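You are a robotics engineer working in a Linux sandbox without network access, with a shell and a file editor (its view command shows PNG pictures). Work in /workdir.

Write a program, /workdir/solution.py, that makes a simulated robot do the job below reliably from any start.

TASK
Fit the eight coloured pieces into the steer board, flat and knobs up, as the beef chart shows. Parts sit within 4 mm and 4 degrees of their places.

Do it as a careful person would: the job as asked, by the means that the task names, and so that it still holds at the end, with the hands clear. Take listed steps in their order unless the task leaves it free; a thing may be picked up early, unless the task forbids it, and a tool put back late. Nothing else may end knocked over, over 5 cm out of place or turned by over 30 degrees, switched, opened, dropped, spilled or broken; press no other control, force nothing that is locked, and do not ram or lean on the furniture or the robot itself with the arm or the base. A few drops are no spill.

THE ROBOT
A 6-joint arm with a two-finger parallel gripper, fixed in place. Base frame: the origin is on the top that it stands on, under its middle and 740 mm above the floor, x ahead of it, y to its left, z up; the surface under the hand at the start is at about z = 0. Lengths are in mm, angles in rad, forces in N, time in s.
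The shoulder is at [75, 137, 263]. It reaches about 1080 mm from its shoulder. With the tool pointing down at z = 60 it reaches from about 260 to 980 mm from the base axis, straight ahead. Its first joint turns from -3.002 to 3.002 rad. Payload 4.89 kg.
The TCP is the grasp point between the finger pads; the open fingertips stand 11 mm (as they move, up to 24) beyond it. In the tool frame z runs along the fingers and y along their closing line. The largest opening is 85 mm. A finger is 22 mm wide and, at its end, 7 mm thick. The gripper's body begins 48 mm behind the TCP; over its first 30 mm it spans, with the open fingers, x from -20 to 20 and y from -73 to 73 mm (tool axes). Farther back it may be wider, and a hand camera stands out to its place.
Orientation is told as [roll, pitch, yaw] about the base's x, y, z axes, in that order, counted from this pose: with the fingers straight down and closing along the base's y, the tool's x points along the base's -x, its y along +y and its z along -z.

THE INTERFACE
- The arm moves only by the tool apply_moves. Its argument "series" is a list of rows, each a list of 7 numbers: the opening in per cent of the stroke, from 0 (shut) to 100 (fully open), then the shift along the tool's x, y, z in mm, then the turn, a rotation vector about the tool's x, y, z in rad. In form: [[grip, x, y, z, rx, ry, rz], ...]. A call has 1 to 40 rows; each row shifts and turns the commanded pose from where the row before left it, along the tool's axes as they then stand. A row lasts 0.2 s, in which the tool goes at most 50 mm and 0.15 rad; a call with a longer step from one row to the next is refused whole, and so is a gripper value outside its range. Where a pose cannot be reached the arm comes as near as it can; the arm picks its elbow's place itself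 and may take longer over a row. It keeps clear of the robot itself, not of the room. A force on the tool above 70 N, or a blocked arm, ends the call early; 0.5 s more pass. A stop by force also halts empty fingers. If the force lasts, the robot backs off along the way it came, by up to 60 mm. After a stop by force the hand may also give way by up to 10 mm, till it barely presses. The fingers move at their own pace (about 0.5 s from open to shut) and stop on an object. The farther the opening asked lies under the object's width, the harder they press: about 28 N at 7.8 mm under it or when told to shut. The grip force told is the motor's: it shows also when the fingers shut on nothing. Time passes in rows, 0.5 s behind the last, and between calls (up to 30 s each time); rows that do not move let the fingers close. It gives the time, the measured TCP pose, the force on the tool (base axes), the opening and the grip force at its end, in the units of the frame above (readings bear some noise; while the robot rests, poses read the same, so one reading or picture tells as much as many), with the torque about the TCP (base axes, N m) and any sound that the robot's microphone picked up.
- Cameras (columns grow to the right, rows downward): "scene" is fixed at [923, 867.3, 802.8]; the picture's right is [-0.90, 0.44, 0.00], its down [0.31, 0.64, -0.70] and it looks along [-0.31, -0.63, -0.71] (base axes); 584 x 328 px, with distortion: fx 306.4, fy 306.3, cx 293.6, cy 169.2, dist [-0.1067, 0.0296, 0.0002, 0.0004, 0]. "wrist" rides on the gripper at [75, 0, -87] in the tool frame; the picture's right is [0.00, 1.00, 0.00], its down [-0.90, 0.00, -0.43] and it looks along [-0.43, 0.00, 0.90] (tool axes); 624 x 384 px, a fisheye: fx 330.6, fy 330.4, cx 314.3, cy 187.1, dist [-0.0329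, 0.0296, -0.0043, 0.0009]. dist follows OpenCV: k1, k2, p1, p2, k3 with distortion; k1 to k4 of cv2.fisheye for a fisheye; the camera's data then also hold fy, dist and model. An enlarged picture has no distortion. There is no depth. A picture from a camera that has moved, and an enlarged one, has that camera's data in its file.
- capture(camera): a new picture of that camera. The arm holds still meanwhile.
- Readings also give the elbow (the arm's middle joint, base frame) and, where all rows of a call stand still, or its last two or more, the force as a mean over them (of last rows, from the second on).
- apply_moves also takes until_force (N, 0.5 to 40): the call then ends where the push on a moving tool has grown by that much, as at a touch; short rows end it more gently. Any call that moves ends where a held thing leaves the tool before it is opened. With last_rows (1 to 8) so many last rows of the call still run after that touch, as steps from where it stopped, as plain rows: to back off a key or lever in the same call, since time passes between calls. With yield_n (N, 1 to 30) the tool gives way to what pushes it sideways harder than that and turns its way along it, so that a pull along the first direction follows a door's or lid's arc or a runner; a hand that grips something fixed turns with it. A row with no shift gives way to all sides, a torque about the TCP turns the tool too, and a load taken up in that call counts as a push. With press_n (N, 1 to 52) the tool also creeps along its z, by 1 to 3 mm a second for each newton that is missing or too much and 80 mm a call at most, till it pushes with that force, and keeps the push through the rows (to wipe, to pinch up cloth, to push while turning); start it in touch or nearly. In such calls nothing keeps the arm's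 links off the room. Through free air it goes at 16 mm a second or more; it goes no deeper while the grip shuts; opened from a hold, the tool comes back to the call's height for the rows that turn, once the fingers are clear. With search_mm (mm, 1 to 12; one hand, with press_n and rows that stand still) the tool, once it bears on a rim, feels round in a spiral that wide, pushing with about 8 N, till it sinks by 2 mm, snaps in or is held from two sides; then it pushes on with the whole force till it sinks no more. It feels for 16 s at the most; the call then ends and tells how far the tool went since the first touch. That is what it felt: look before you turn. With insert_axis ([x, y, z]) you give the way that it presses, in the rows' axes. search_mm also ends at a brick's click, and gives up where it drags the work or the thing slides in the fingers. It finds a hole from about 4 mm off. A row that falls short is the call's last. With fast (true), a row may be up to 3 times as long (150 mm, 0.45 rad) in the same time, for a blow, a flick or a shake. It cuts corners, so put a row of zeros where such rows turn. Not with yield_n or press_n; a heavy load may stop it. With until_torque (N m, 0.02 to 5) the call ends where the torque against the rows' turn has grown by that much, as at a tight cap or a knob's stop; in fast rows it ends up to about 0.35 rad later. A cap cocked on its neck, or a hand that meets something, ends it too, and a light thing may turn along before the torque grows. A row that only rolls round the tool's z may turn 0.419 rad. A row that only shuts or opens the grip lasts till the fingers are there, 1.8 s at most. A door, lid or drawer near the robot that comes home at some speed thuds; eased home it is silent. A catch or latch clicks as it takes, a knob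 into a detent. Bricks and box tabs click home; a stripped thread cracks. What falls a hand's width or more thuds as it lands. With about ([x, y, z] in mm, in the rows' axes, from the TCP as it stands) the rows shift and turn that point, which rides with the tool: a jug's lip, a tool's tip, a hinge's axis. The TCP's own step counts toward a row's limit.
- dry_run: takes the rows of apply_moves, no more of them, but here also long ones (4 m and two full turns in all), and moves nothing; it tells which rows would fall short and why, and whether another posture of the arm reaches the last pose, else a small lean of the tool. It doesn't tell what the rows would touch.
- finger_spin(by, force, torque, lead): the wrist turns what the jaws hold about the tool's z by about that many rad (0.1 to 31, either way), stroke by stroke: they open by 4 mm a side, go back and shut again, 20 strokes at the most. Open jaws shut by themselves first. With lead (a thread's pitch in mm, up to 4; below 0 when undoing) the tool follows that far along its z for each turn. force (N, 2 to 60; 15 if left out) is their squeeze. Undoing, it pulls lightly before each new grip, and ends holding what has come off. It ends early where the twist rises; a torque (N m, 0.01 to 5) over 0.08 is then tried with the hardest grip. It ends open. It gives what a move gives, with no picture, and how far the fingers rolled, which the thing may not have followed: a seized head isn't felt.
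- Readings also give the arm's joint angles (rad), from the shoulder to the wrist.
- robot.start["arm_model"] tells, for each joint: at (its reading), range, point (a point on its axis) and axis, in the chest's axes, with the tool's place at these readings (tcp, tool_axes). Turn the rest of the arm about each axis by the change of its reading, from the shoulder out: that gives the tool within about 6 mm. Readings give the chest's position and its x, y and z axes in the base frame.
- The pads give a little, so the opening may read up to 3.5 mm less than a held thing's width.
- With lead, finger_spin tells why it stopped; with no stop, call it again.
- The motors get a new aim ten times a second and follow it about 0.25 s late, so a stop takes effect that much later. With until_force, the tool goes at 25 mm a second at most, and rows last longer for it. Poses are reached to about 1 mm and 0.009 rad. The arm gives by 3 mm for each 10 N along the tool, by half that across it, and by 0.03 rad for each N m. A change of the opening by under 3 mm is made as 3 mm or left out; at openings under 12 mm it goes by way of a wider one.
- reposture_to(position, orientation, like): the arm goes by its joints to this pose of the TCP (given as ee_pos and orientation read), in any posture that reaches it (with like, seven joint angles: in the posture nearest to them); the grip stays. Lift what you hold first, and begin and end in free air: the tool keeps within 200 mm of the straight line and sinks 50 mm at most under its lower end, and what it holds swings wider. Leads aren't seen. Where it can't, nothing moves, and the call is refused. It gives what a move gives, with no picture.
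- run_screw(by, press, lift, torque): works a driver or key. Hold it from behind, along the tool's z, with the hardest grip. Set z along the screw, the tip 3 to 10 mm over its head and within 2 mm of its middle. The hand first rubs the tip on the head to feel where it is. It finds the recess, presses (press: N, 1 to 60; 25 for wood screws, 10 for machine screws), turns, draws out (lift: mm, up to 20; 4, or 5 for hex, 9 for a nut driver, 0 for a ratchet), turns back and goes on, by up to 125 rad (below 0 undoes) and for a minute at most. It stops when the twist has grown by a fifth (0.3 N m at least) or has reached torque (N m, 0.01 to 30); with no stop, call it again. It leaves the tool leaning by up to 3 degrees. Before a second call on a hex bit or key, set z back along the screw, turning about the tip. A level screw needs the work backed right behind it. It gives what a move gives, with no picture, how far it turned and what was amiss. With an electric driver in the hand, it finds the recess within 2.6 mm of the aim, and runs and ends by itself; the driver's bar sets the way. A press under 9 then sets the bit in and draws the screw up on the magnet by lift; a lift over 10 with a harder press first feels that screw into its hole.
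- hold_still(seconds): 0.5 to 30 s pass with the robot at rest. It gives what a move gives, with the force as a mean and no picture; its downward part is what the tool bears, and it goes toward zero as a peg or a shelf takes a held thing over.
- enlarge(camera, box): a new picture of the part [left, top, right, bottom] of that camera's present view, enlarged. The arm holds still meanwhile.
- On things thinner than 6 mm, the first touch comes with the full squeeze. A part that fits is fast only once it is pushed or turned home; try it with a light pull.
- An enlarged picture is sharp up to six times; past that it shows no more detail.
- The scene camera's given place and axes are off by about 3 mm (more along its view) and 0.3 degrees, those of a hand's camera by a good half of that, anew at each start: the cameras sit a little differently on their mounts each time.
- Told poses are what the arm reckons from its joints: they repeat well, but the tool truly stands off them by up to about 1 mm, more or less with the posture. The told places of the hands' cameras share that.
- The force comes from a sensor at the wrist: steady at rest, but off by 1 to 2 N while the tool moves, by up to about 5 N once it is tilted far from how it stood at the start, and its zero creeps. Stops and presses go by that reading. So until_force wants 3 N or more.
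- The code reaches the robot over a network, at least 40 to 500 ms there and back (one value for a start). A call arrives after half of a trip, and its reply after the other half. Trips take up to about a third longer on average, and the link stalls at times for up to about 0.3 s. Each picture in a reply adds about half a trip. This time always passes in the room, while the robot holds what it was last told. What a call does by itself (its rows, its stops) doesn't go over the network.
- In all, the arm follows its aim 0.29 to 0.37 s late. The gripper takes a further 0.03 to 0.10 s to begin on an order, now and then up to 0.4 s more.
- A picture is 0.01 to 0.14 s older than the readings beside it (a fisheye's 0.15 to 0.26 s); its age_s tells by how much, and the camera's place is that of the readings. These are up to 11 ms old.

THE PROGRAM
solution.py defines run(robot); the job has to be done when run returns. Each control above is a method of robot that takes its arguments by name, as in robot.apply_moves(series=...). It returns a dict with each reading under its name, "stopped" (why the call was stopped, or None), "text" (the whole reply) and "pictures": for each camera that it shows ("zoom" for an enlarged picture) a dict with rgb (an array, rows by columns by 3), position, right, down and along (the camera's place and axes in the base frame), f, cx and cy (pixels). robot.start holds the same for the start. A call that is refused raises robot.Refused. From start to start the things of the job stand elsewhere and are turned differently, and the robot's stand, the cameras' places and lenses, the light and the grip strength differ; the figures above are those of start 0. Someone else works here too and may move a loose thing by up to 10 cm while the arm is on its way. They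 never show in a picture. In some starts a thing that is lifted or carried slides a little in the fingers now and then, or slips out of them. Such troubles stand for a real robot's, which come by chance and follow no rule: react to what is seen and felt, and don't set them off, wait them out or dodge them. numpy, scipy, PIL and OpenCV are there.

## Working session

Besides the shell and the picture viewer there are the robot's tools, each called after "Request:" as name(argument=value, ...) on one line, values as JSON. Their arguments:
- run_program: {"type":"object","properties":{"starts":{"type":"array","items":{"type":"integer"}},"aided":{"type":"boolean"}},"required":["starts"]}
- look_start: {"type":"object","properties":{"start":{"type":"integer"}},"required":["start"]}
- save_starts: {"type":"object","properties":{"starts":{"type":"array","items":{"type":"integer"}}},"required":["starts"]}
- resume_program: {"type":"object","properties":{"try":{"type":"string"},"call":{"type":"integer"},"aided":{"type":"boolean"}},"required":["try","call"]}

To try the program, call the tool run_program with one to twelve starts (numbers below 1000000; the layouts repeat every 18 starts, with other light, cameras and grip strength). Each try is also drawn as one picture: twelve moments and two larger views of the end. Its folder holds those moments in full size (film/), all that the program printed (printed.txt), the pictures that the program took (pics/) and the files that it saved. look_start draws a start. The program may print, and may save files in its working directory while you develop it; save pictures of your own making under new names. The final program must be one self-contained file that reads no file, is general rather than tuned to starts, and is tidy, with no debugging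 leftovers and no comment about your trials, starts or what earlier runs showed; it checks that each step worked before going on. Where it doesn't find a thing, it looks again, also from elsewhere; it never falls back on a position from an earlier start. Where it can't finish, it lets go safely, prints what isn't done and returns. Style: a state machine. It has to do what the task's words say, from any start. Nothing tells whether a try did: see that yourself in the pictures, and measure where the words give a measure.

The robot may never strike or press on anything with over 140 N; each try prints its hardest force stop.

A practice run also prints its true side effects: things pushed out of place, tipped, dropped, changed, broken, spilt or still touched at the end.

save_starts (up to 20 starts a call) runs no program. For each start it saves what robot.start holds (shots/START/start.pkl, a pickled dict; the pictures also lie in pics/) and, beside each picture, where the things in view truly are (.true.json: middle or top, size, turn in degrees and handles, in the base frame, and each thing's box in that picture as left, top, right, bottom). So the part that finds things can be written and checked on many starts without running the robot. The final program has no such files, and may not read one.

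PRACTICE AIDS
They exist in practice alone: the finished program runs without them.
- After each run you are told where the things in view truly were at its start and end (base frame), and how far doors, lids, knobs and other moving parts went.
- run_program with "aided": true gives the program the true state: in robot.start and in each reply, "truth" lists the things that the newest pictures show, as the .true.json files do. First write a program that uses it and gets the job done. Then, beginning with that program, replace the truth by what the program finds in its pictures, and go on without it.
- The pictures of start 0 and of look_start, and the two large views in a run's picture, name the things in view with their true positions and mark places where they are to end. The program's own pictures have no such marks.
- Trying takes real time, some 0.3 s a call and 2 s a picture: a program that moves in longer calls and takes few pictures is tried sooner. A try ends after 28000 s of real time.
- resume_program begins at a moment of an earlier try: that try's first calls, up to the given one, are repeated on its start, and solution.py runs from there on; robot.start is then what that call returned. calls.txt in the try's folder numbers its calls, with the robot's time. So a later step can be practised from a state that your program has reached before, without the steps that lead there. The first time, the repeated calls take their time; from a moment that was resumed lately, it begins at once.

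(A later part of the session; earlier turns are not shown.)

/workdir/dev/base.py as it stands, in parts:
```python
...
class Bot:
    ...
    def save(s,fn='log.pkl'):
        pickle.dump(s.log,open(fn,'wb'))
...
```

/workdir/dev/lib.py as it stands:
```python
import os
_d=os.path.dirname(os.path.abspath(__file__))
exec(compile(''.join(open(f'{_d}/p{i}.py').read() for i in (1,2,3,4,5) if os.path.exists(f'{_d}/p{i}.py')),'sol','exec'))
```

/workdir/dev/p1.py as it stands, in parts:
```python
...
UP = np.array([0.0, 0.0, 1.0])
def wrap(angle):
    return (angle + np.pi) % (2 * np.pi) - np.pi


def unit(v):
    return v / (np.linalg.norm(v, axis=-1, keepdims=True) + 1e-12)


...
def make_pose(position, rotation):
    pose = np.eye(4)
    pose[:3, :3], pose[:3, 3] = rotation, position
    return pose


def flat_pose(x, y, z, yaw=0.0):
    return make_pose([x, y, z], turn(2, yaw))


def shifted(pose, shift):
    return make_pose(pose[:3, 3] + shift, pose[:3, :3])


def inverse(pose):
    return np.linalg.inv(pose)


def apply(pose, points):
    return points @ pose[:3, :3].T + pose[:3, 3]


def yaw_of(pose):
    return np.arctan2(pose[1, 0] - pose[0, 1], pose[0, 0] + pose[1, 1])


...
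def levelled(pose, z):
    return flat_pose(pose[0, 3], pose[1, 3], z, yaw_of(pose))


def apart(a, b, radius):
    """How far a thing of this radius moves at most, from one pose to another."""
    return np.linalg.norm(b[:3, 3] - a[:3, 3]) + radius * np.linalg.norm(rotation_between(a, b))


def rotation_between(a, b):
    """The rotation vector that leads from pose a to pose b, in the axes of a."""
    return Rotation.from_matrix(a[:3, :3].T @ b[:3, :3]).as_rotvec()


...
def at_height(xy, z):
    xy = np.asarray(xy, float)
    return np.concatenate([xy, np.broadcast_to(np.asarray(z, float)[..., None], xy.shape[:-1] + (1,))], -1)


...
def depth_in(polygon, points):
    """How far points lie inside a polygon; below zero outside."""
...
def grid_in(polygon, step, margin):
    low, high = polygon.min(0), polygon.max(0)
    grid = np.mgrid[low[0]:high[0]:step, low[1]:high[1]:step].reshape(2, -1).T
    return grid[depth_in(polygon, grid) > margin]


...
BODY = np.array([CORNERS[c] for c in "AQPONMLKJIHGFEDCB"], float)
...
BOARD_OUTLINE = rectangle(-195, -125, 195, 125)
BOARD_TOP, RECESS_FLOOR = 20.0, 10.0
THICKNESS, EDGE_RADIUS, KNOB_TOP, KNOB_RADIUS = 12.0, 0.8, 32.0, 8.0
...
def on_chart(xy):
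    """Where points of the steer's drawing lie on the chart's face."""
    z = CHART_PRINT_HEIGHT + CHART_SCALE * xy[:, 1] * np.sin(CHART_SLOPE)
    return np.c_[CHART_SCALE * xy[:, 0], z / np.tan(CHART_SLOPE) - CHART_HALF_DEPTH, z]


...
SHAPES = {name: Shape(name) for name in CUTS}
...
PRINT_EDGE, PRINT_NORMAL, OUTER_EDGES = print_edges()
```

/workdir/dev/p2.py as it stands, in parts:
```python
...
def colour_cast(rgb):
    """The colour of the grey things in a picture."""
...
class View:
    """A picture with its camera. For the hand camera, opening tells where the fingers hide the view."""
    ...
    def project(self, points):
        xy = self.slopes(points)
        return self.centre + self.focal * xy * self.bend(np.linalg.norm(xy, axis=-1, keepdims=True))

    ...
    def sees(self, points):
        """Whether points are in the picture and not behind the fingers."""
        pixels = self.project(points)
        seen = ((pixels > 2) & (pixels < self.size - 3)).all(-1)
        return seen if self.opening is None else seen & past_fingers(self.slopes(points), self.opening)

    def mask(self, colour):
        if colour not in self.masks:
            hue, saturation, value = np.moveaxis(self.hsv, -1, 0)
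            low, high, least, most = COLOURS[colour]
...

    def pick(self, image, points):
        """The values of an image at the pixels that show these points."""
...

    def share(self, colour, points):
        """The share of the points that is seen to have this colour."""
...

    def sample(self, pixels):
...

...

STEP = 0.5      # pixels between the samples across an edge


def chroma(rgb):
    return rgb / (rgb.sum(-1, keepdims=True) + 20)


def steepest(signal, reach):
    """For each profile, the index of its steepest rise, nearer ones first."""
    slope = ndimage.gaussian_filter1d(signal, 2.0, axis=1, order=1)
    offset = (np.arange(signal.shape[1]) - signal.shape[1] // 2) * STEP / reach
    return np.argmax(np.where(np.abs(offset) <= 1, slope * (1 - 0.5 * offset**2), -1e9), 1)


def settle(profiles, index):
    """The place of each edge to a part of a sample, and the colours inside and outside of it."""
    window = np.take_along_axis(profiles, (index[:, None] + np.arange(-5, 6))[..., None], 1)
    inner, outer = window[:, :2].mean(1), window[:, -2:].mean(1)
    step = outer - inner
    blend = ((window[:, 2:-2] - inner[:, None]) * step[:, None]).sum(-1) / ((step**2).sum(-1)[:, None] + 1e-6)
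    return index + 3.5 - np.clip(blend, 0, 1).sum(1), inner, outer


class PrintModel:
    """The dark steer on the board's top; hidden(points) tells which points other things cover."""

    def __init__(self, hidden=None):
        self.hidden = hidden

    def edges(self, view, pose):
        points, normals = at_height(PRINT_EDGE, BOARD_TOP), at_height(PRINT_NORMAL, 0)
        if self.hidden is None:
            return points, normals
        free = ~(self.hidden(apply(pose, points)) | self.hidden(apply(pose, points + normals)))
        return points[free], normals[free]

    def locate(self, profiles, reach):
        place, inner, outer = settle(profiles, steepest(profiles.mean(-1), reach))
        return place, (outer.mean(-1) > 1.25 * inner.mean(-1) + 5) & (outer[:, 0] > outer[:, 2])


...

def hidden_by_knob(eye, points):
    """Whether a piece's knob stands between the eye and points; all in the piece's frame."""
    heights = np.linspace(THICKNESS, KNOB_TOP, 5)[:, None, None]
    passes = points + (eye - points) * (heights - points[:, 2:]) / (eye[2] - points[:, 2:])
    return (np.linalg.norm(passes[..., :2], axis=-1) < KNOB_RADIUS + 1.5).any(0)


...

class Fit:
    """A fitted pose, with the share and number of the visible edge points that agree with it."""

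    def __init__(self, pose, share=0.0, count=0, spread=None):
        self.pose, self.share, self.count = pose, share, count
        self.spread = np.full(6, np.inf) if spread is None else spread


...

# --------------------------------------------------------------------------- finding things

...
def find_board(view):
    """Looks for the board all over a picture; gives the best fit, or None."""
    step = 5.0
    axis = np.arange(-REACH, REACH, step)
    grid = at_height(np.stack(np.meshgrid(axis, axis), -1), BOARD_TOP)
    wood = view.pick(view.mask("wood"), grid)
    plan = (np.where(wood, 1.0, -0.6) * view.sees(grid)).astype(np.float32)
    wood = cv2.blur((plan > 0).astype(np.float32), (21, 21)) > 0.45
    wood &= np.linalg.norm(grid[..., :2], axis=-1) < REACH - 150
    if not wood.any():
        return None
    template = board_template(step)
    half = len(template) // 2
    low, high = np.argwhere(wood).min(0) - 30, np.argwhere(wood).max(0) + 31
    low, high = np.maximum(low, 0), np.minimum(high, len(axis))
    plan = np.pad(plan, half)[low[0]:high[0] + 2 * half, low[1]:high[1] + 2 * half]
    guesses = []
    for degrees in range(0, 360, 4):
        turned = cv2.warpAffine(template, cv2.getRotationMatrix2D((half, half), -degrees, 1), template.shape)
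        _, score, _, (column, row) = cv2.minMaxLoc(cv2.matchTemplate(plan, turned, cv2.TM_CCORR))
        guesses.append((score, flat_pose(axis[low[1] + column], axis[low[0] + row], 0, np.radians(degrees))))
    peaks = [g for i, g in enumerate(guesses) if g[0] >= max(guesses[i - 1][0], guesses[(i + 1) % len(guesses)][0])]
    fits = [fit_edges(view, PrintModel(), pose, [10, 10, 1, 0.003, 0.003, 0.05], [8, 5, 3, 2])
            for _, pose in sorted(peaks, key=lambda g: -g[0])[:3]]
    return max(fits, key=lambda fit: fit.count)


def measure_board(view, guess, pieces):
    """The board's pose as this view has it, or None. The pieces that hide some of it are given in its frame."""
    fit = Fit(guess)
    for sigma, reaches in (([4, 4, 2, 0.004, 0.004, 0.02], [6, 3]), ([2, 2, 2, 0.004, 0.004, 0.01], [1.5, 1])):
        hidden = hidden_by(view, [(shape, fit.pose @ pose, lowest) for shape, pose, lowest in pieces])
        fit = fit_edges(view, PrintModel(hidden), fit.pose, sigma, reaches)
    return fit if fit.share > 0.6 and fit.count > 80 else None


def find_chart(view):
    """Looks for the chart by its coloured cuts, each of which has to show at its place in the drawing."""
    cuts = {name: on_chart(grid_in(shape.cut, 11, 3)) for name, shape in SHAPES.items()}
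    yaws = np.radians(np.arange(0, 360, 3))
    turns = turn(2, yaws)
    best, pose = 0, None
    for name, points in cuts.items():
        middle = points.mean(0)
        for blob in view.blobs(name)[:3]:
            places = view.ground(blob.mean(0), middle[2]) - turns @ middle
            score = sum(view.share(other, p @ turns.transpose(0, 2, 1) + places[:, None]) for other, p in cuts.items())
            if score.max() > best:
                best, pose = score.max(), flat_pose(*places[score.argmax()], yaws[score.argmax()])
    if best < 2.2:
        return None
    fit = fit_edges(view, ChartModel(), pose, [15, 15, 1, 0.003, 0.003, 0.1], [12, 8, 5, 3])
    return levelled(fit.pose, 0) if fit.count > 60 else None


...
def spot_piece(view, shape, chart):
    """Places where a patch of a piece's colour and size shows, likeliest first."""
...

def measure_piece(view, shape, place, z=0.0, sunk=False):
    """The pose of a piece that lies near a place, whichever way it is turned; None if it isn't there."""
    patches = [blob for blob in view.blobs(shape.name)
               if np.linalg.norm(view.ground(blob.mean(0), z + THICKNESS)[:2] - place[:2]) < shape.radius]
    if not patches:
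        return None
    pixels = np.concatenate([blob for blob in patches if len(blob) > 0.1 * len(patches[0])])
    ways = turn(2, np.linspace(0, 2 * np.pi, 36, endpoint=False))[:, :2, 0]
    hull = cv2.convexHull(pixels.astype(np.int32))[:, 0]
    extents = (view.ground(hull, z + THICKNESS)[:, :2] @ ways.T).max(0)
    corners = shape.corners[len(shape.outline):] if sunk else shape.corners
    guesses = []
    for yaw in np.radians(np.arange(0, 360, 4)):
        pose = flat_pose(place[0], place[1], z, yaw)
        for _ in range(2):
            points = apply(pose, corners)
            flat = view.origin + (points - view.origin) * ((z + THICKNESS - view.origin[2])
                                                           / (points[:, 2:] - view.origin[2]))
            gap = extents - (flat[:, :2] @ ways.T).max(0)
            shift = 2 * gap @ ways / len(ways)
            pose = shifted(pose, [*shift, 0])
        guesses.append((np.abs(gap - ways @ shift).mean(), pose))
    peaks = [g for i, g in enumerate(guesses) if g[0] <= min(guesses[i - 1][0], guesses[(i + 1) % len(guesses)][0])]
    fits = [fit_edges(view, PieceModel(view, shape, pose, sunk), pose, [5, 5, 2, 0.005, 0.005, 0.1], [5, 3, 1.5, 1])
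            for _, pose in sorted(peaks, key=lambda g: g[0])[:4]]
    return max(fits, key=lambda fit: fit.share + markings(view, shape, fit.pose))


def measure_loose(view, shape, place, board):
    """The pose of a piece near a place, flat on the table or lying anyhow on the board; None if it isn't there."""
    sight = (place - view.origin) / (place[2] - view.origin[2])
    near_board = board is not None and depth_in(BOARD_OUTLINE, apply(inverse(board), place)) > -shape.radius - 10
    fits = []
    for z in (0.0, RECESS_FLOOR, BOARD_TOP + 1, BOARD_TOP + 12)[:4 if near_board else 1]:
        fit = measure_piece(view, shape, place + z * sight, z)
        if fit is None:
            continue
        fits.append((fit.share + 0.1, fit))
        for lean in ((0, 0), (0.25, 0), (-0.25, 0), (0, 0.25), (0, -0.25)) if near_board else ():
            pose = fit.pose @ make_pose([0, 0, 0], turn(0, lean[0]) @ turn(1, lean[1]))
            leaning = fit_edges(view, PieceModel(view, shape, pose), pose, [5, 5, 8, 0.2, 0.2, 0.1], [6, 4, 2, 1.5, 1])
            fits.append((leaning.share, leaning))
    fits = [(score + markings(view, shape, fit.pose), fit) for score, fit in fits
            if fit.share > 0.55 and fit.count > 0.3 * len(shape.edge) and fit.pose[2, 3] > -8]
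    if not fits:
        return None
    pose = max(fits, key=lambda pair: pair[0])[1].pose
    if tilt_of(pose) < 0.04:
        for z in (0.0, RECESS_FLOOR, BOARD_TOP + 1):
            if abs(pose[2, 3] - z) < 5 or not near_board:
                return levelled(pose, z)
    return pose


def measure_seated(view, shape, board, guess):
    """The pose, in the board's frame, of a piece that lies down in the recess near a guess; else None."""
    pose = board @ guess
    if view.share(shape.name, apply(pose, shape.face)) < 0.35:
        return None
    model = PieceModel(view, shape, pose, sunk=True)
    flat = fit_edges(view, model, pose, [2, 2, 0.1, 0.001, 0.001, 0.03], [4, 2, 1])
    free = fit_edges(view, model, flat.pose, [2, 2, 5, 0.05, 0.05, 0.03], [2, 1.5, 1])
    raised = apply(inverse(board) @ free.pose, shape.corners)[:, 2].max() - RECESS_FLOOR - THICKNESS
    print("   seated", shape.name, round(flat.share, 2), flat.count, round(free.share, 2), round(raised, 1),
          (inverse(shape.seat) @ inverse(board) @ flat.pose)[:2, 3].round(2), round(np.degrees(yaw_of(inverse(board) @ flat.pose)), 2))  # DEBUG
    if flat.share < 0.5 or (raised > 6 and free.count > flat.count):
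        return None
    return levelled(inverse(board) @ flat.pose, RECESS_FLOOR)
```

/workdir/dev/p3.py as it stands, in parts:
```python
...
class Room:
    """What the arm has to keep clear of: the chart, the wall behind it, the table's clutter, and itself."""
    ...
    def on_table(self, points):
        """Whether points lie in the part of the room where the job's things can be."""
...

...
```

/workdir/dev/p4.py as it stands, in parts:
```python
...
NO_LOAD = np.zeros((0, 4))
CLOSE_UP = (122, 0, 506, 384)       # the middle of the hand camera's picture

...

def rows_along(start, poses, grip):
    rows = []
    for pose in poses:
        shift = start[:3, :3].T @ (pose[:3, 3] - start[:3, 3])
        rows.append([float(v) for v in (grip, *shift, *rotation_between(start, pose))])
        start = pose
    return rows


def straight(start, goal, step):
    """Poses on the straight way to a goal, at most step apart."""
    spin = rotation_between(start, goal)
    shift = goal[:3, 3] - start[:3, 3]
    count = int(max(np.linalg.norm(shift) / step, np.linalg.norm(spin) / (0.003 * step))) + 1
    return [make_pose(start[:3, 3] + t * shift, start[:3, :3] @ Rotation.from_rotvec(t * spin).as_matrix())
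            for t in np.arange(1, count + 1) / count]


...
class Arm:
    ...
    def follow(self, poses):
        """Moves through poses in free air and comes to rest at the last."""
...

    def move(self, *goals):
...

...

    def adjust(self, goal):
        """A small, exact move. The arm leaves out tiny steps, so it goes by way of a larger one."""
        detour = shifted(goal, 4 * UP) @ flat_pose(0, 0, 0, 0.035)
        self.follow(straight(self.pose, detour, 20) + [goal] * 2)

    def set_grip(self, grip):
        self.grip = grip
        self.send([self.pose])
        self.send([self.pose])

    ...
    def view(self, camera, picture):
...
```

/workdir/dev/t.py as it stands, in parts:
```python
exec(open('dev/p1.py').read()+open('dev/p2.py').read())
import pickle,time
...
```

View /tmp/a.png

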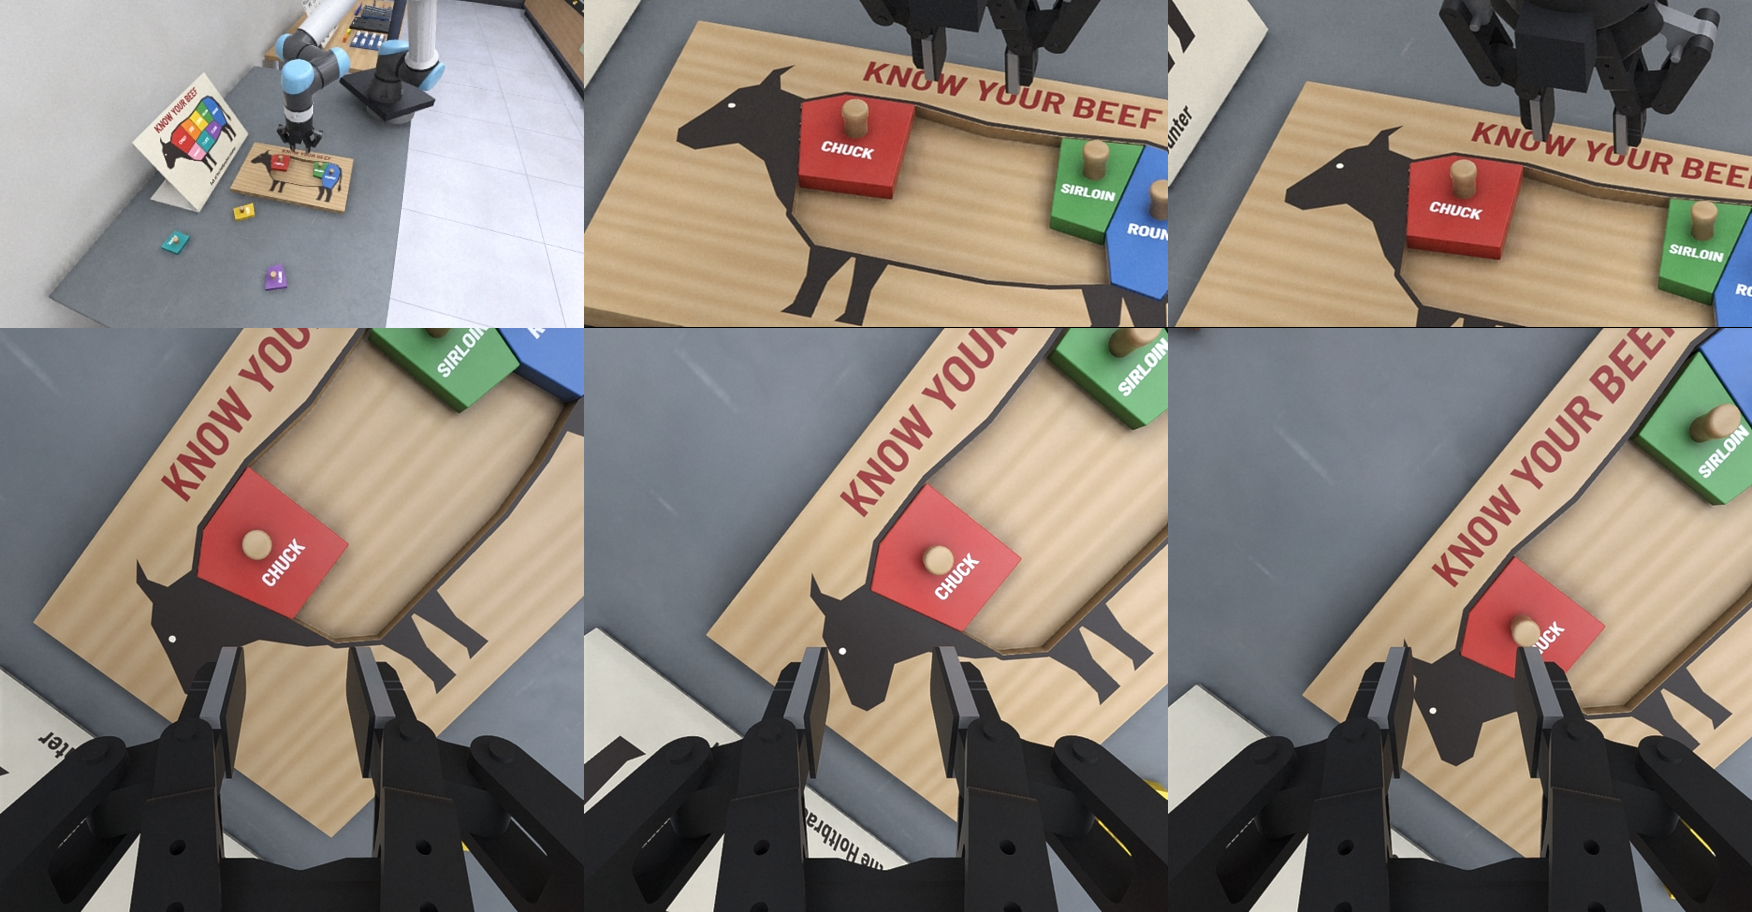

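```bash
cd /workdir && cp dev/p2.py dev/p2_old.txt && python - <<'E'
s=open('dev/p2.py').read()
i=s.index('STEP = 0.5'); j=s.index('def hidden_by_knob')
s=s[:i]+'''STEP = 0.5                  # pixels between the samples across an edge
TOP, CREASE, FOOT = range(3)    # edges: a top against the background, a top against its side, the foot of a side


def along_profiles(values, by):
    """For each sample of each profile, the value that lies so many samples farther out."""
    return values[:, np.clip(np.arange(values.shape[1]) + by, 0, values.shape[1] - 1)]


class PrintModel:
    """The dark steer on the board's top; hidden(points) tells which points other things cover."""

    def __init__(self, hidden=None):
        self.hidden = hidden

    def edges(self, view, pose):
        points, normals = at_height(PRINT_EDGE, BOARD_TOP), at_height(PRINT_NORMAL, 0)
        free = np.ones(len(points), bool)
        if self.hidden is not None:
            free = ~(self.hidden(apply(pose, points)) | self.hidden(apply(pose, points + normals)))
        return points[free], normals[free], np.full(free.sum(), TOP)

    def scores(self, probe):
        """How much each sample looks like a step from dark to wood or paper, from 0 to 1."""
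        rise = ndimage.gaussian_filter1d(np.sqrt(probe.profiles.mean(-1)), 2.0, axis=1, order=1).clip(0)
        outer = along_profiles(probe.profiles, 4)
        return rise / (rise + 0.3) * (outer[..., 0] > outer[..., 2])


class ChartModel(PrintModel):
    def edges(self, view, pose):
        points, normals = PRINT_EDGE[:OUTER_EDGES], PRINT_NORMAL[:OUTER_EDGES]
        return on_chart(points), on_chart(points + normals) - on_chart(points), np.full(OUTER_EDGES, TOP)


class PieceModel:
    """A piece's outline; of a sunk piece, only the edges of its top."""

    def __init__(self, shape, sunk=False):
        self.shape, self.sunk = shape, sunk

    def edges(self, view, pose):
        eye = apply(inverse(pose), view.origin)
        edge, normals = self.shape.edge, at_height(self.shape.normal, 0)
        sight = eye - at_height(edge, THICKNESS / 2)
        lean = np.arctan2((sight * normals).sum(1), sight[:, 2])
        near = lean > 0
        out, up = EDGE_RADIUS * (np.cos(lean) - 1), EDGE_RADIUS * (1 - np.abs(np.sin(lean)))
        points = at_height(edge, np.where(near, up, THICKNESS - up)) + out[:, None] * normals
        creases = at_height(edge, THICKNESS - 0.3 * EDGE_RADIUS) - 0.3 * EDGE_RADIUS * normals
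        if self.sunk:
            points, kinds = np.where(near[:, None], creases, points), np.where(near, CREASE, TOP)
        else:
            kinds = np.r_[np.where(near, FOOT, TOP), np.full(near.sum(), CREASE)]
            points, normals = np.r_[points, creases[near]], np.r_[normals, normals[near]]
        free = ~hidden_by_knob(eye, points)
        return points[free], normals[free], kinds[free]

    def scores(self, probe):
        """How much each sample looks like an edge of its kind, from 0 to 1."""
        change = np.linalg.norm(ndimage.gaussian_filter1d(np.sqrt(probe.profiles), 2.0, axis=1, order=1), axis=-1)
        own = ndimage.map_coordinates(probe.view.mask(self.shape.name).astype(np.float32),
                                      [probe.samples[..., 1], probe.samples[..., 0]], order=1)
        inside, outside = along_profiles(own, -5), along_profiles(own, 5)
        inner = along_profiles(probe.profiles, -4)
        painted = np.maximum(inside, (np.ptp(inner, axis=-1) > 18) * 0.8 * np.maximum.accumulate(own, 1))
        kinds = probe.kinds[:, None]
        fitting = np.where(kinds == FOOT, painted, inside) * np.where(kinds == CREASE, 0.6, 1 - 0.7 * outside)
        return change / (change + 0.25) * fitting


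'''+s[j:]
i=s.index('class Fit:'); j=s.index('# --------------------------------------------------------------------------- finding things')
s=s[:i]+'''class Probe:
    """Colour profiles across a model's edges, where a pose puts them in a picture; reach is in mm."""

    def __init__(self, view, model, pose, reach):
        points, normals, kinds = model.edges(view, pose)
        seen = view.sees(apply(pose, points + normals)) & view.sees(apply(pose, points - normals))
        self.view, self.points, self.kinds, normals = view, points[seen], kinds[seen], normals[seen]
        self.blind = len(self.points) < 12
        if self.blind:
            return
        self.pixels = view.project(apply(pose, self.points))
        outward = view.project(apply(pose, self.points + normals)) - self.pixels
        along = unit(view.project(apply(pose, self.points + np.cross(UP, normals))) - self.pixels)
        self.across = unit(outward - along * (outward * along).sum(1, keepdims=True))
        self.reach = max(reach * np.median((outward * self.across).sum(1)), 2.0)
        self.middle = int(self.reach / STEP) + 7
        self.offsets = np.arange(-self.middle, self.middle + 1) * STEP
        self.samples = self.pixels[:, None] + self.offsets[:, None] * self.across[:, None]
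        self.profiles = view.sample(self.samples)
        self.scores = model.scores(self)

    def shifts(self, pose):
        """How many pixels outward the edge points lie with another pose."""
        return ((self.view.project(apply(pose, self.points)) - self.pixels) * self.across).sum(1)

    def slopes(self, start, moved):
        """How the shifts change with each of the six ways to move."""
        small = np.array([1e-2] * 3 + [1e-4] * 3)
        shifts = self.shifts(nudged(start, moved))
        return np.stack([self.shifts(nudged(start, moved + d)) - shifts for d in np.diag(small)], 1) / small

    def edges(self):
        """How many pixels outward the best edge lies on each profile, and whether it is one."""
        nearness = np.where(np.abs(self.offsets) <= self.reach, 1 - 0.3 * (self.offsets / self.reach)**2, 0)
        index = np.argmax(self.scores * nearness, 1)
        index = np.clip(index, 5, len(self.offsets) - 6)
        window = np.take_along_axis(self.profiles, (index[:, None] + np.arange(-5, 6))[..., None], 1)
        inner = window[:, :2].mean(1)
        step = window[:, -2:].mean(1) - inner
        blend = ((window[:, 2:-2] - inner[:, None]) * step[:, None]).sum(-1) / ((step**2).sum(-1)[:, None] + 1e-6)
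        place = index + 3.5 - np.clip(blend, 0, 1).sum(1)
        return (place - self.middle) * STEP, self.scores[np.arange(len(index)), index] > 0.22


def nudged(pose, moved):
    """A pose, shifted along and turned about its own axes."""
    return pose @ make_pose(moved[:3], Rotation.from_rotvec(moved[3:]).as_matrix())


class Fit:
    """A fitted pose, with the share and number of the visible edge points that agree with it."""

    def __init__(self, pose, share=0.0, count=0, spread=np.inf):
        self.pose, self.share, self.count, self.spread = pose, share, count, spread


def vote(view, model, pose, sigma, reach):
    """Of many small moves of a pose, the one that puts the most of the model's edges on the picture's."""
    probe = Probe(view, model, pose, reach)
    if probe.blind:
        return np.zeros(6)
    random = np.random.default_rng(0)
    slopes = probe.slopes(pose, np.zeros(6)) / STEP
    rows = np.arange(len(slopes))
    tries = random.normal(size=(2500, 6)) * sigma * random.uniform(0.2, 1.3, (2500, 1))
    for blur in np.geomspace(max(probe.reach / STEP / 4, 2.5), 1.2, 5):
        wide = ndimage.grey_dilation(probe.scores, size=(1, 2 * int(blur / 2) + 1))
        wide = ndimage.gaussian_filter1d(wide, blur / 2, axis=1)
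        wide[:, [0, -1]] = 0
        columns = np.clip(np.round(probe.middle + tries @ slopes.T), 0, 2 * probe.middle).astype(int)
        totals = wide[rows, columns].mean(1) - 0.006 * ((tries / sigma)**2).sum(1)
        best = tries[np.argsort(-totals)[:60]]
        spread = np.linalg.cholesky(np.linalg.inv(slopes.T @ slopes / len(rows) * 6 / blur**2 + np.diag(6 / sigma**2)))
        tries = np.r_[best, np.repeat(best, 25, 0) + random.normal(size=(1500, 6)) @ spread.T]
    return best[0]


def fit_edges(view, model, start, sigma, reaches, search=0.0):
    """Moves a pose till the model's edges lie on the picture's.

    sigma says how far the pose may be off along and about its own axes. Edges are first voted on within
    the distance search, if that is given, and then looked for within each of the reaches in turn (mm).
    """
    sigma = np.asarray(sigma, float)
    moved = vote(view, model, start, sigma, search) if search else np.zeros(6)
    for reach in reaches:
        probe = Probe(view, model, nudged(start, moved), reach)
        if probe.blind:
            return Fit(nudged(start, moved))
        found, good = probe.edges()
        slopes = probe.slopes(start, moved)
        trust = good * np.where(probe.kinds == CREASE, 0.2, 1)
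        for tolerance in np.maximum(probe.reach * np.array([0.6, 0.3, 0.2, 0.15]), 0.4):
            miss = probe.shifts(nudged(start, moved)) - found
            weight = trust / (1 + (miss / tolerance)**2)**2 / (3 * tolerance)**2
            normal = slopes.T @ (weight[:, None] * slopes) + np.diag(sigma**-2)
            moved = moved - np.linalg.solve(normal, slopes.T @ (weight * miss) + moved / sigma**2)
    agree = (good & (np.abs(probe.shifts(nudged(start, moved)) - found) < 1.0))[probe.kinds != CREASE]
    spread = np.sqrt(np.diag(np.linalg.inv(normal))[:2].sum())
    return Fit(nudged(start, moved), agree.sum() / max(len(agree), 1), agree.sum(), spread)


'''+s[j:]
s=s.replace("fits = [fit_edges(view, PieceModel(view, shape, pose, sunk), pose, [5, 5, 2, 0.005, 0.005, 0.1], [5, 3, 1.5, 1])","fits = [fit_edges(view, PieceModel(shape), pose, [2, 2, 2, 0.005, 0.005, 0.05], [1.5, 1], search=6)")
s=s.replace("def measure_piece(view, shape, place, z=0.0, sunk=False):","def measure_piece(view, shape, place, z=0.0):")
s=s.replace("    corners = shape.corners[len(shape.outline):] if sunk else shape.corners\n","").replace("points = apply(pose, corners)","points = apply(pose, shape.corners)")
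s=s.replace("fit_edges(view, PieceModel(view, shape, pose), pose, [5, 5, 8, 0.2, 0.2, 0.1], [6, 4, 2, 1.5, 1])","fit_edges(view, PieceModel(shape), pose, [3, 3, 6, 0.15, 0.15, 0.06], [2, 1.5, 1], search=9)")
s=s.replace("model = PieceModel(view, shape, pose, sunk=True)","model = PieceModel(shape, sunk=True)")
s=s.replace("[2, 2, 0.1, 0.001, 0.001, 0.03], [4, 2, 1])","[2, 2, 0.1, 0.001, 0.001, 0.03], [1.5, 1], search=6)")
s=s.replace('''    fit = Fit(guess)
    for sigma, reaches in (([4, 4, 2, 0.004, 0.004, 0.02], [6, 3]), ([2, 2, 2, 0.004, 0.004, 0.01], [1.5, 1])):
''','''    fit = Fit(guess)
    for sigma, search in (([3, 3, 1.5, 0.003, 0.003, 0.01], 9), ([1, 1, 1, 0.003, 0.003, 0.005], 0)):
''').replace("fit.pose, sigma, reaches)\n    return fit if","fit.pose, sigma, [2, 1], search)\n    return fit if")
# chart evidence
s=s.replace('''def find_chart(view):
    """Looks for the chart by its coloured cuts, each of which has to show at its place in the drawing."""
    cuts = {name: on_chart(grid_in(shape.cut, 11, 3)) for name, shape in SHAPES.items()}
''','''CHART_CUTS = {name: on_chart(grid_in(shape.cut, 11, 3)) for name, shape in SHAPES.items()}


def cuts_shown(view, turns, places):
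    """For many turns and places of the chart: how many of its cuts show in their colours."""
    return sum(view.share(name, points @ turns.transpose(0, 2, 1) + places[:, None])
               for name, points in CHART_CUTS.items())


def chart_evidence(view, chart):
    return cuts_shown(view, chart[None, :3, :3], chart[None, :3, 3])[0]


def find_chart(view):
    """Looks for the chart by its coloured cuts, each of which has to show at its place in the drawing."""
''').replace("for name, points in cuts.items():\n        middle","for name, points in CHART_CUTS.items():\n        middle")
s=s.replace("score = sum(view.share(other, p @ turns.transpose(0, 2, 1) + places[:, None]) for other, p in cuts.items())","score = cuts_shown(view, turns, places)")
s=s.replace("fit = fit_edges(view, ChartModel(), pose, [15, 15, 1, 0.003, 0.003, 0.1], [12, 8, 5, 3])","fit = fit_edges(view, ChartModel(), pose, [15, 15, 1, 0.003, 0.003, 0.06], [6, 3], search=25)")
s=s.replace("[10, 10, 1, 0.003, 0.003, 0.05], [8, 5, 3, 2])","[6, 6, 1, 0.003, 0.003, 0.03], [3, 2], search=14)")
open('dev/p2.py','w').write(s)

s=open('dev/p4.py').read()
i=s.index('def rows_along'); j=s.index('def straight')
s=s[:i]+'''def rows_along(start, poses, grip):
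    """Rows that lead through poses. The robot rounds them, so each makes up for the rounding of the last."""
    rows = []
    for pose in poses:
        row = np.r_[np.round((inverse(start) @ pose)[:3, 3], 1), np.round(rotation_between(start, pose), 3)]
        rows.append([grip, *row.tolist()])
        start = nudged(start, row)
    return rows


'''+s[j:]
s=s.replace("CLOSE_UP = (122, 0, 506, 384)       # the middle of the hand camera's picture","CLOSE_UP = (134, 0, 494, 290)       # the part of the hand camera's picture that lies ahead of the fingers")
i=s.index('    def adjust'); j=s.index('    def set_grip')
s=s[:i]+'''    def adjust(self, goal, radius, tolerance):
        """A small, exact move. The arm leaves out tiny steps, so it goes by way of a larger one."""
        detour = shifted(goal, 4 * UP) @ flat_pose(0, 0, 0, 0.035)
        for attempt in range(5):
            self.follow(straight(self.pose, detour, 20) + [goal])
            if apart(levelled(self.pose @ inverse(goal) @ flat_pose(*goal[:3, 3]), 0),
                     flat_pose(*goal[:2, 3], 0), radius) < tolerance + 0.05 * attempt:
                return

'''+s[j:]
open('dev/p4.py','w').write(s)
E
cat > dev/t_scene.py <<'E'
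from lib import *
import pickle,json,time,sys
LY=pickle.load(open('layouts.pkl','rb'))
for s in (map(int,sys.argv[1:]) if sys.argv[1:] else range(18)):
    d=pickle.load(open(f'../shots/{s}/start.pkl','rb')); p=d['pictures']['scene']
    T={t['name'].split()[0]:t for t in json.load(open(f'../shots/{s}/pics/000_scene.true.json'))['things']}
    v=View(p,colour_cast(p['rgb'])); t0=time.time()
    b=find_board(v); t1=time.time(); c=find_chart(v); t2=time.time()
    def e(P,n):
        if P is None: return 'NONE'
        if n not in T: return f'at {P[:2,3].round()} {np.degrees(yaw_of(P)):.0f}'
        return f"{np.round(P[:2,3]-T[n]['centre'][:2])} {np.degrees(wrap(yaw_of(P)-np.radians(T[n]['yaw']))):.1f}"
    room=Room();room.chart=c
    sp={n:[x for x in spot_piece(v,sh,c) if room.on_table(x) and depth_in(BOARD_OUTLINE,apply(inverse(b.pose),x))<-12] for n,sh in SHAPES.items()}
    print(s,'board',e(b.pose,'steer'),round(b.share,2),'chart',e(c,'beef'),chart_evidence(v,c).round(1),f'{t1-t0:.1f} {t2-t1:.1f}',*[f"{n[:2]}{[int(np.linalg.norm(x[:2]-T[n]['centre'][:2])) for x in sp[n]]}" for n in sp])
E
cd dev && python t_scene.py
```

```text
0 board [2. 1.] -0.5 0.74 chart [3. 2.] -0.5 7.2 0.6 0.2 ch[9] ri[5] lo[5] si[6] ro[5] fl[8] pl[4] br[3]
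1 board [ 7. -4.] 0.1 0.72 chart at [ 785. -116.] -140 7.3 0.7 0.2 ch[5] ri[9] lo[4] si[7] ro[4] fl[6] pl[6] br[8]
2 board [-1.  0.] 0.2 0.72 chart [-1.  0.] -0.2 7.4 0.6 0.2 ch[4] ri[1] lo[1] si[1] ro[2] fl[2] pl[4] br[3]
3 board [-401. -903.] -160.6 0.19 chart [12. -7.] -0.1 7.4 0.6 0.2 ch[8] ri[14, 221, 259, 331] lo[8] si[8] ro[9] fl[7] pl[9] br[15]
4 board [-4.  2.] 0.0 0.79 chart at [ -71. -583.] 90 7.7 0.7 0.2 ch[5] ri[2] lo[4] si[3] ro[1] fl[4] pl[2] br[6]
5 board [ 5. -5.] 0.7 0.72 chart [ 6. -7.] 0.2 7.3 0.7 0.2 ch[8] ri[10] lo[7] si[8] ro[5] fl[4] pl[6] br[8]
6 board [-4. -7.] 0.5 0.79 chart [-3. -8.] 0.9 7.4 0.6 0.2 ch[8] ri[9] lo[4] si[10] ro[1] fl[4] pl[2] br[5]
7 board [9. 1.] -0.6 0.78 chart at [ 609. -598.] 179 7.3 0.8 0.2 ch[12] ri[10] lo[6] si[11] ro[8] fl[12] pl[6] br[16]
8 board [-1.  4.] 0.4 0.78 chart [1. 4.] -0.1 7.3 0.8 0.3 ch[7] ri[5] lo[3] si[5] ro[5] fl[7] pl[4] br[4]
9 board [5. 2.] 0.4 0.73 chart [4. 2.] -0.5 7.5 0.6 0.2 ch[8] ri[8] lo[6] si[8] ro[7] fl[3] pl[7] br[7]
10 board [ -914. -1051.] -91.3 0.23 chart [-11.  -4.] 0.0 7.2 0.6 0.2 ch[11] ri[11, 128] lo[7] si[12, 39] ro[6] fl[9] pl[7] br[13]
11 board [-940. -494.] -88.6 0.12 chart [-12.  -7.] 0.3 7.1 0.7 0.2 ch[15] ri[15] lo[8] si[7] ro[8] fl[5] pl[7] br[8]
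12 board [-6. -5.] -0.3 0.75 chart [-3. -6.] -0.0 7.5 0.6 0.2 ch[8] ri[7] lo[6] si[8] ro[7] fl[6] pl[7] br[8]
13 board [ 7. -5.] 0.2 0.75 chart at [ 741. -200.] -137 7.1 0.6 0.3 ch[6] ri[9] lo[6] si[11] ro[7] fl[2] pl[8] br[12]
14 board [ 1. -3.] -0.4 0.72 chart [ 3. -3.] 0.0 7.5 0.6 0.2 ch[4] ri[3] lo[2] si[4] ro[0] fl[4] pl[1] br[3]
15 board [-7. -5.] -0.3 0.77 chart [-7. -6.] 0.2 7.7 0.5 0.2 ch[11] ri[7] lo[] si[8] ro[39] fl[13] pl[13] br[12]
16 board [1. 0.] -0.0 0.76 chart [-1.  3.] 0.0 7.5 0.6 0.2 ch[7] ri[1] lo[4] si[5] ro[7] fl[3] pl[4] br[1]
17 board [3. 0.] -0.3 0.75 chart at [606. 261.] -47 7.7 0.5 0.2 ch[5] ri[3] lo[2] si[2] ro[39] fl[4] pl[6] br[7]
```

```bash
cd /workdir/dev && cat > t.py <<'E'
from lib import *
import pickle,json
from PIL import Image
ims=[]
for s in range(18):
    d=pickle.load(open(f'../shots/{s}/start.pkl','rb')); p=d['pictures']['scene']
    T={t['name'].split()[0]:t for t in json.load(open(f'../shots/{s}/pics/000_scene.true.json'))['things']}
    v=View(p,colour_cast(p['rgb']));B=flat_pose(*T['steer']['centre'][:2],0,np.radians(T['steer']['yaw']))
    pts=apply(B,at_height(grid_in(BODY,8,8),10));h=v.pick(v.hsv,pts)
    print(s,colour_cast(p['rgb']).round(2),np.percentile(h,[10,50,90],axis=0).T.round(2).tolist(),v.share('wood',pts).round(2))
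    if s in(3,10,11): ims.append(np.concatenate([p['rgb'],np.dstack([v.mask('wood')*255]*3).astype(np.uint8)],1))
Image.fromarray(np.concatenate(ims)).save('/tmp/a.png')
E
python t.py | cut -c1-200 | sed 's/\([0-9]\.[0-9][0-9]\)[0-9]*/\1/g'
```

```text
0 [0.97 1.   1.04] [[33.1, 34.14, 34.97], [0.34, 0.36, 0.38], [0.77, 0.83, 0.86]] 1.0
1 [1.   1.02 0.98] [[33.39, 33.92, 34.29], [0.36, 0.37, 0.39], [0.79, 0.85, 0.87]] 1.0
2 [1. 1. 1.] [[33.68, 34.45, 35.24], [0.36, 0.38, 0.39], [0.81, 0.87, 0.89]] 1.0
3 [0.99 1.   1.02] [[32.57, 33.21, 33.74], [0.38, 0.4, 0.41], [0.63, 0.72, 0.74]] 1.0
4 [0.93 1.02 1.07] [[32.54, 33.38, 34.02], [0.34, 0.36, 0.37], [0.8, 0.85, 0.89]] 1.0
5 [0.98 1.01 1.01] [[33.46, 34.36, 35.37], [0.35, 0.37, 0.38], [0.71, 0.77, 0.8]] 1.0
6 [1.   1.01 0.99] [[32.91, 33.84, 34.53], [0.37, 0.39, 0.41], [0.66, 0.7, 0.73]] 1.0
7 [0.98 1.01 1.02] [[33.73, 34.29, 34.69], [0.36, 0.38, 0.39], [0.71, 0.78, 0.8]] 1.0
8 [1.02 1.03 0.96] [[33.38, 34.23, 34.67], [0.37, 0.39, 0.4], [0.74, 0.8, 0.83]] 1.0
9 [1.02 1.   0.99] [[33.1, 34.28, 35.37], [0.37, 0.38, 0.4], [0.74, 0.81, 0.84]] 1.0
10 [1.02 1.01 0.98] [[33.37, 34.4, 35.33], [0.36, 0.38, 0.4], [0.66, 0.74, 0.78]] 1.0
11 [0.97 1.   1.04] [[33.25, 34.22, 35.13], [0.36, 0.37, 0.39], [0.74, 0.8, 0.82]] 1.0
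12 [0.98 1.01 1.01] [[33.58, 34.24, 34.66], [0.36, 0.37, 0.39], [0.74, 0.82, 0.86]] 1.0
13 [1.01 1.01 0.98] [[33.99, 34.74, 35.23], [0.34, 0.35, 0.37], [0.72, 0.79, 0.82]] 1.0
14 [1.   1.   1.01] [[33.99, 34.77, 35.25], [0.37, 0.38, 0.39], [0.7, 0.76, 0.79]] 1.0
15 [1.03 1.   0.99] [[33.3, 34.5, 35.68], [0.36, 0.38, 0.4], [0.66, 0.72, 0.75]] 1.0
16 [0.99 1.01 1.01] [[33.01, 34.15, 35.12], [0.36, 0.37, 0.39], [0.64, 0.71, 0.73]] 1.0
17 [1.01 1.02 0.97] [[33.15, 33.91, 34.41], [0.37, 0.39, 0.41], [0.71, 0.76, 0.8]] 1.0
```

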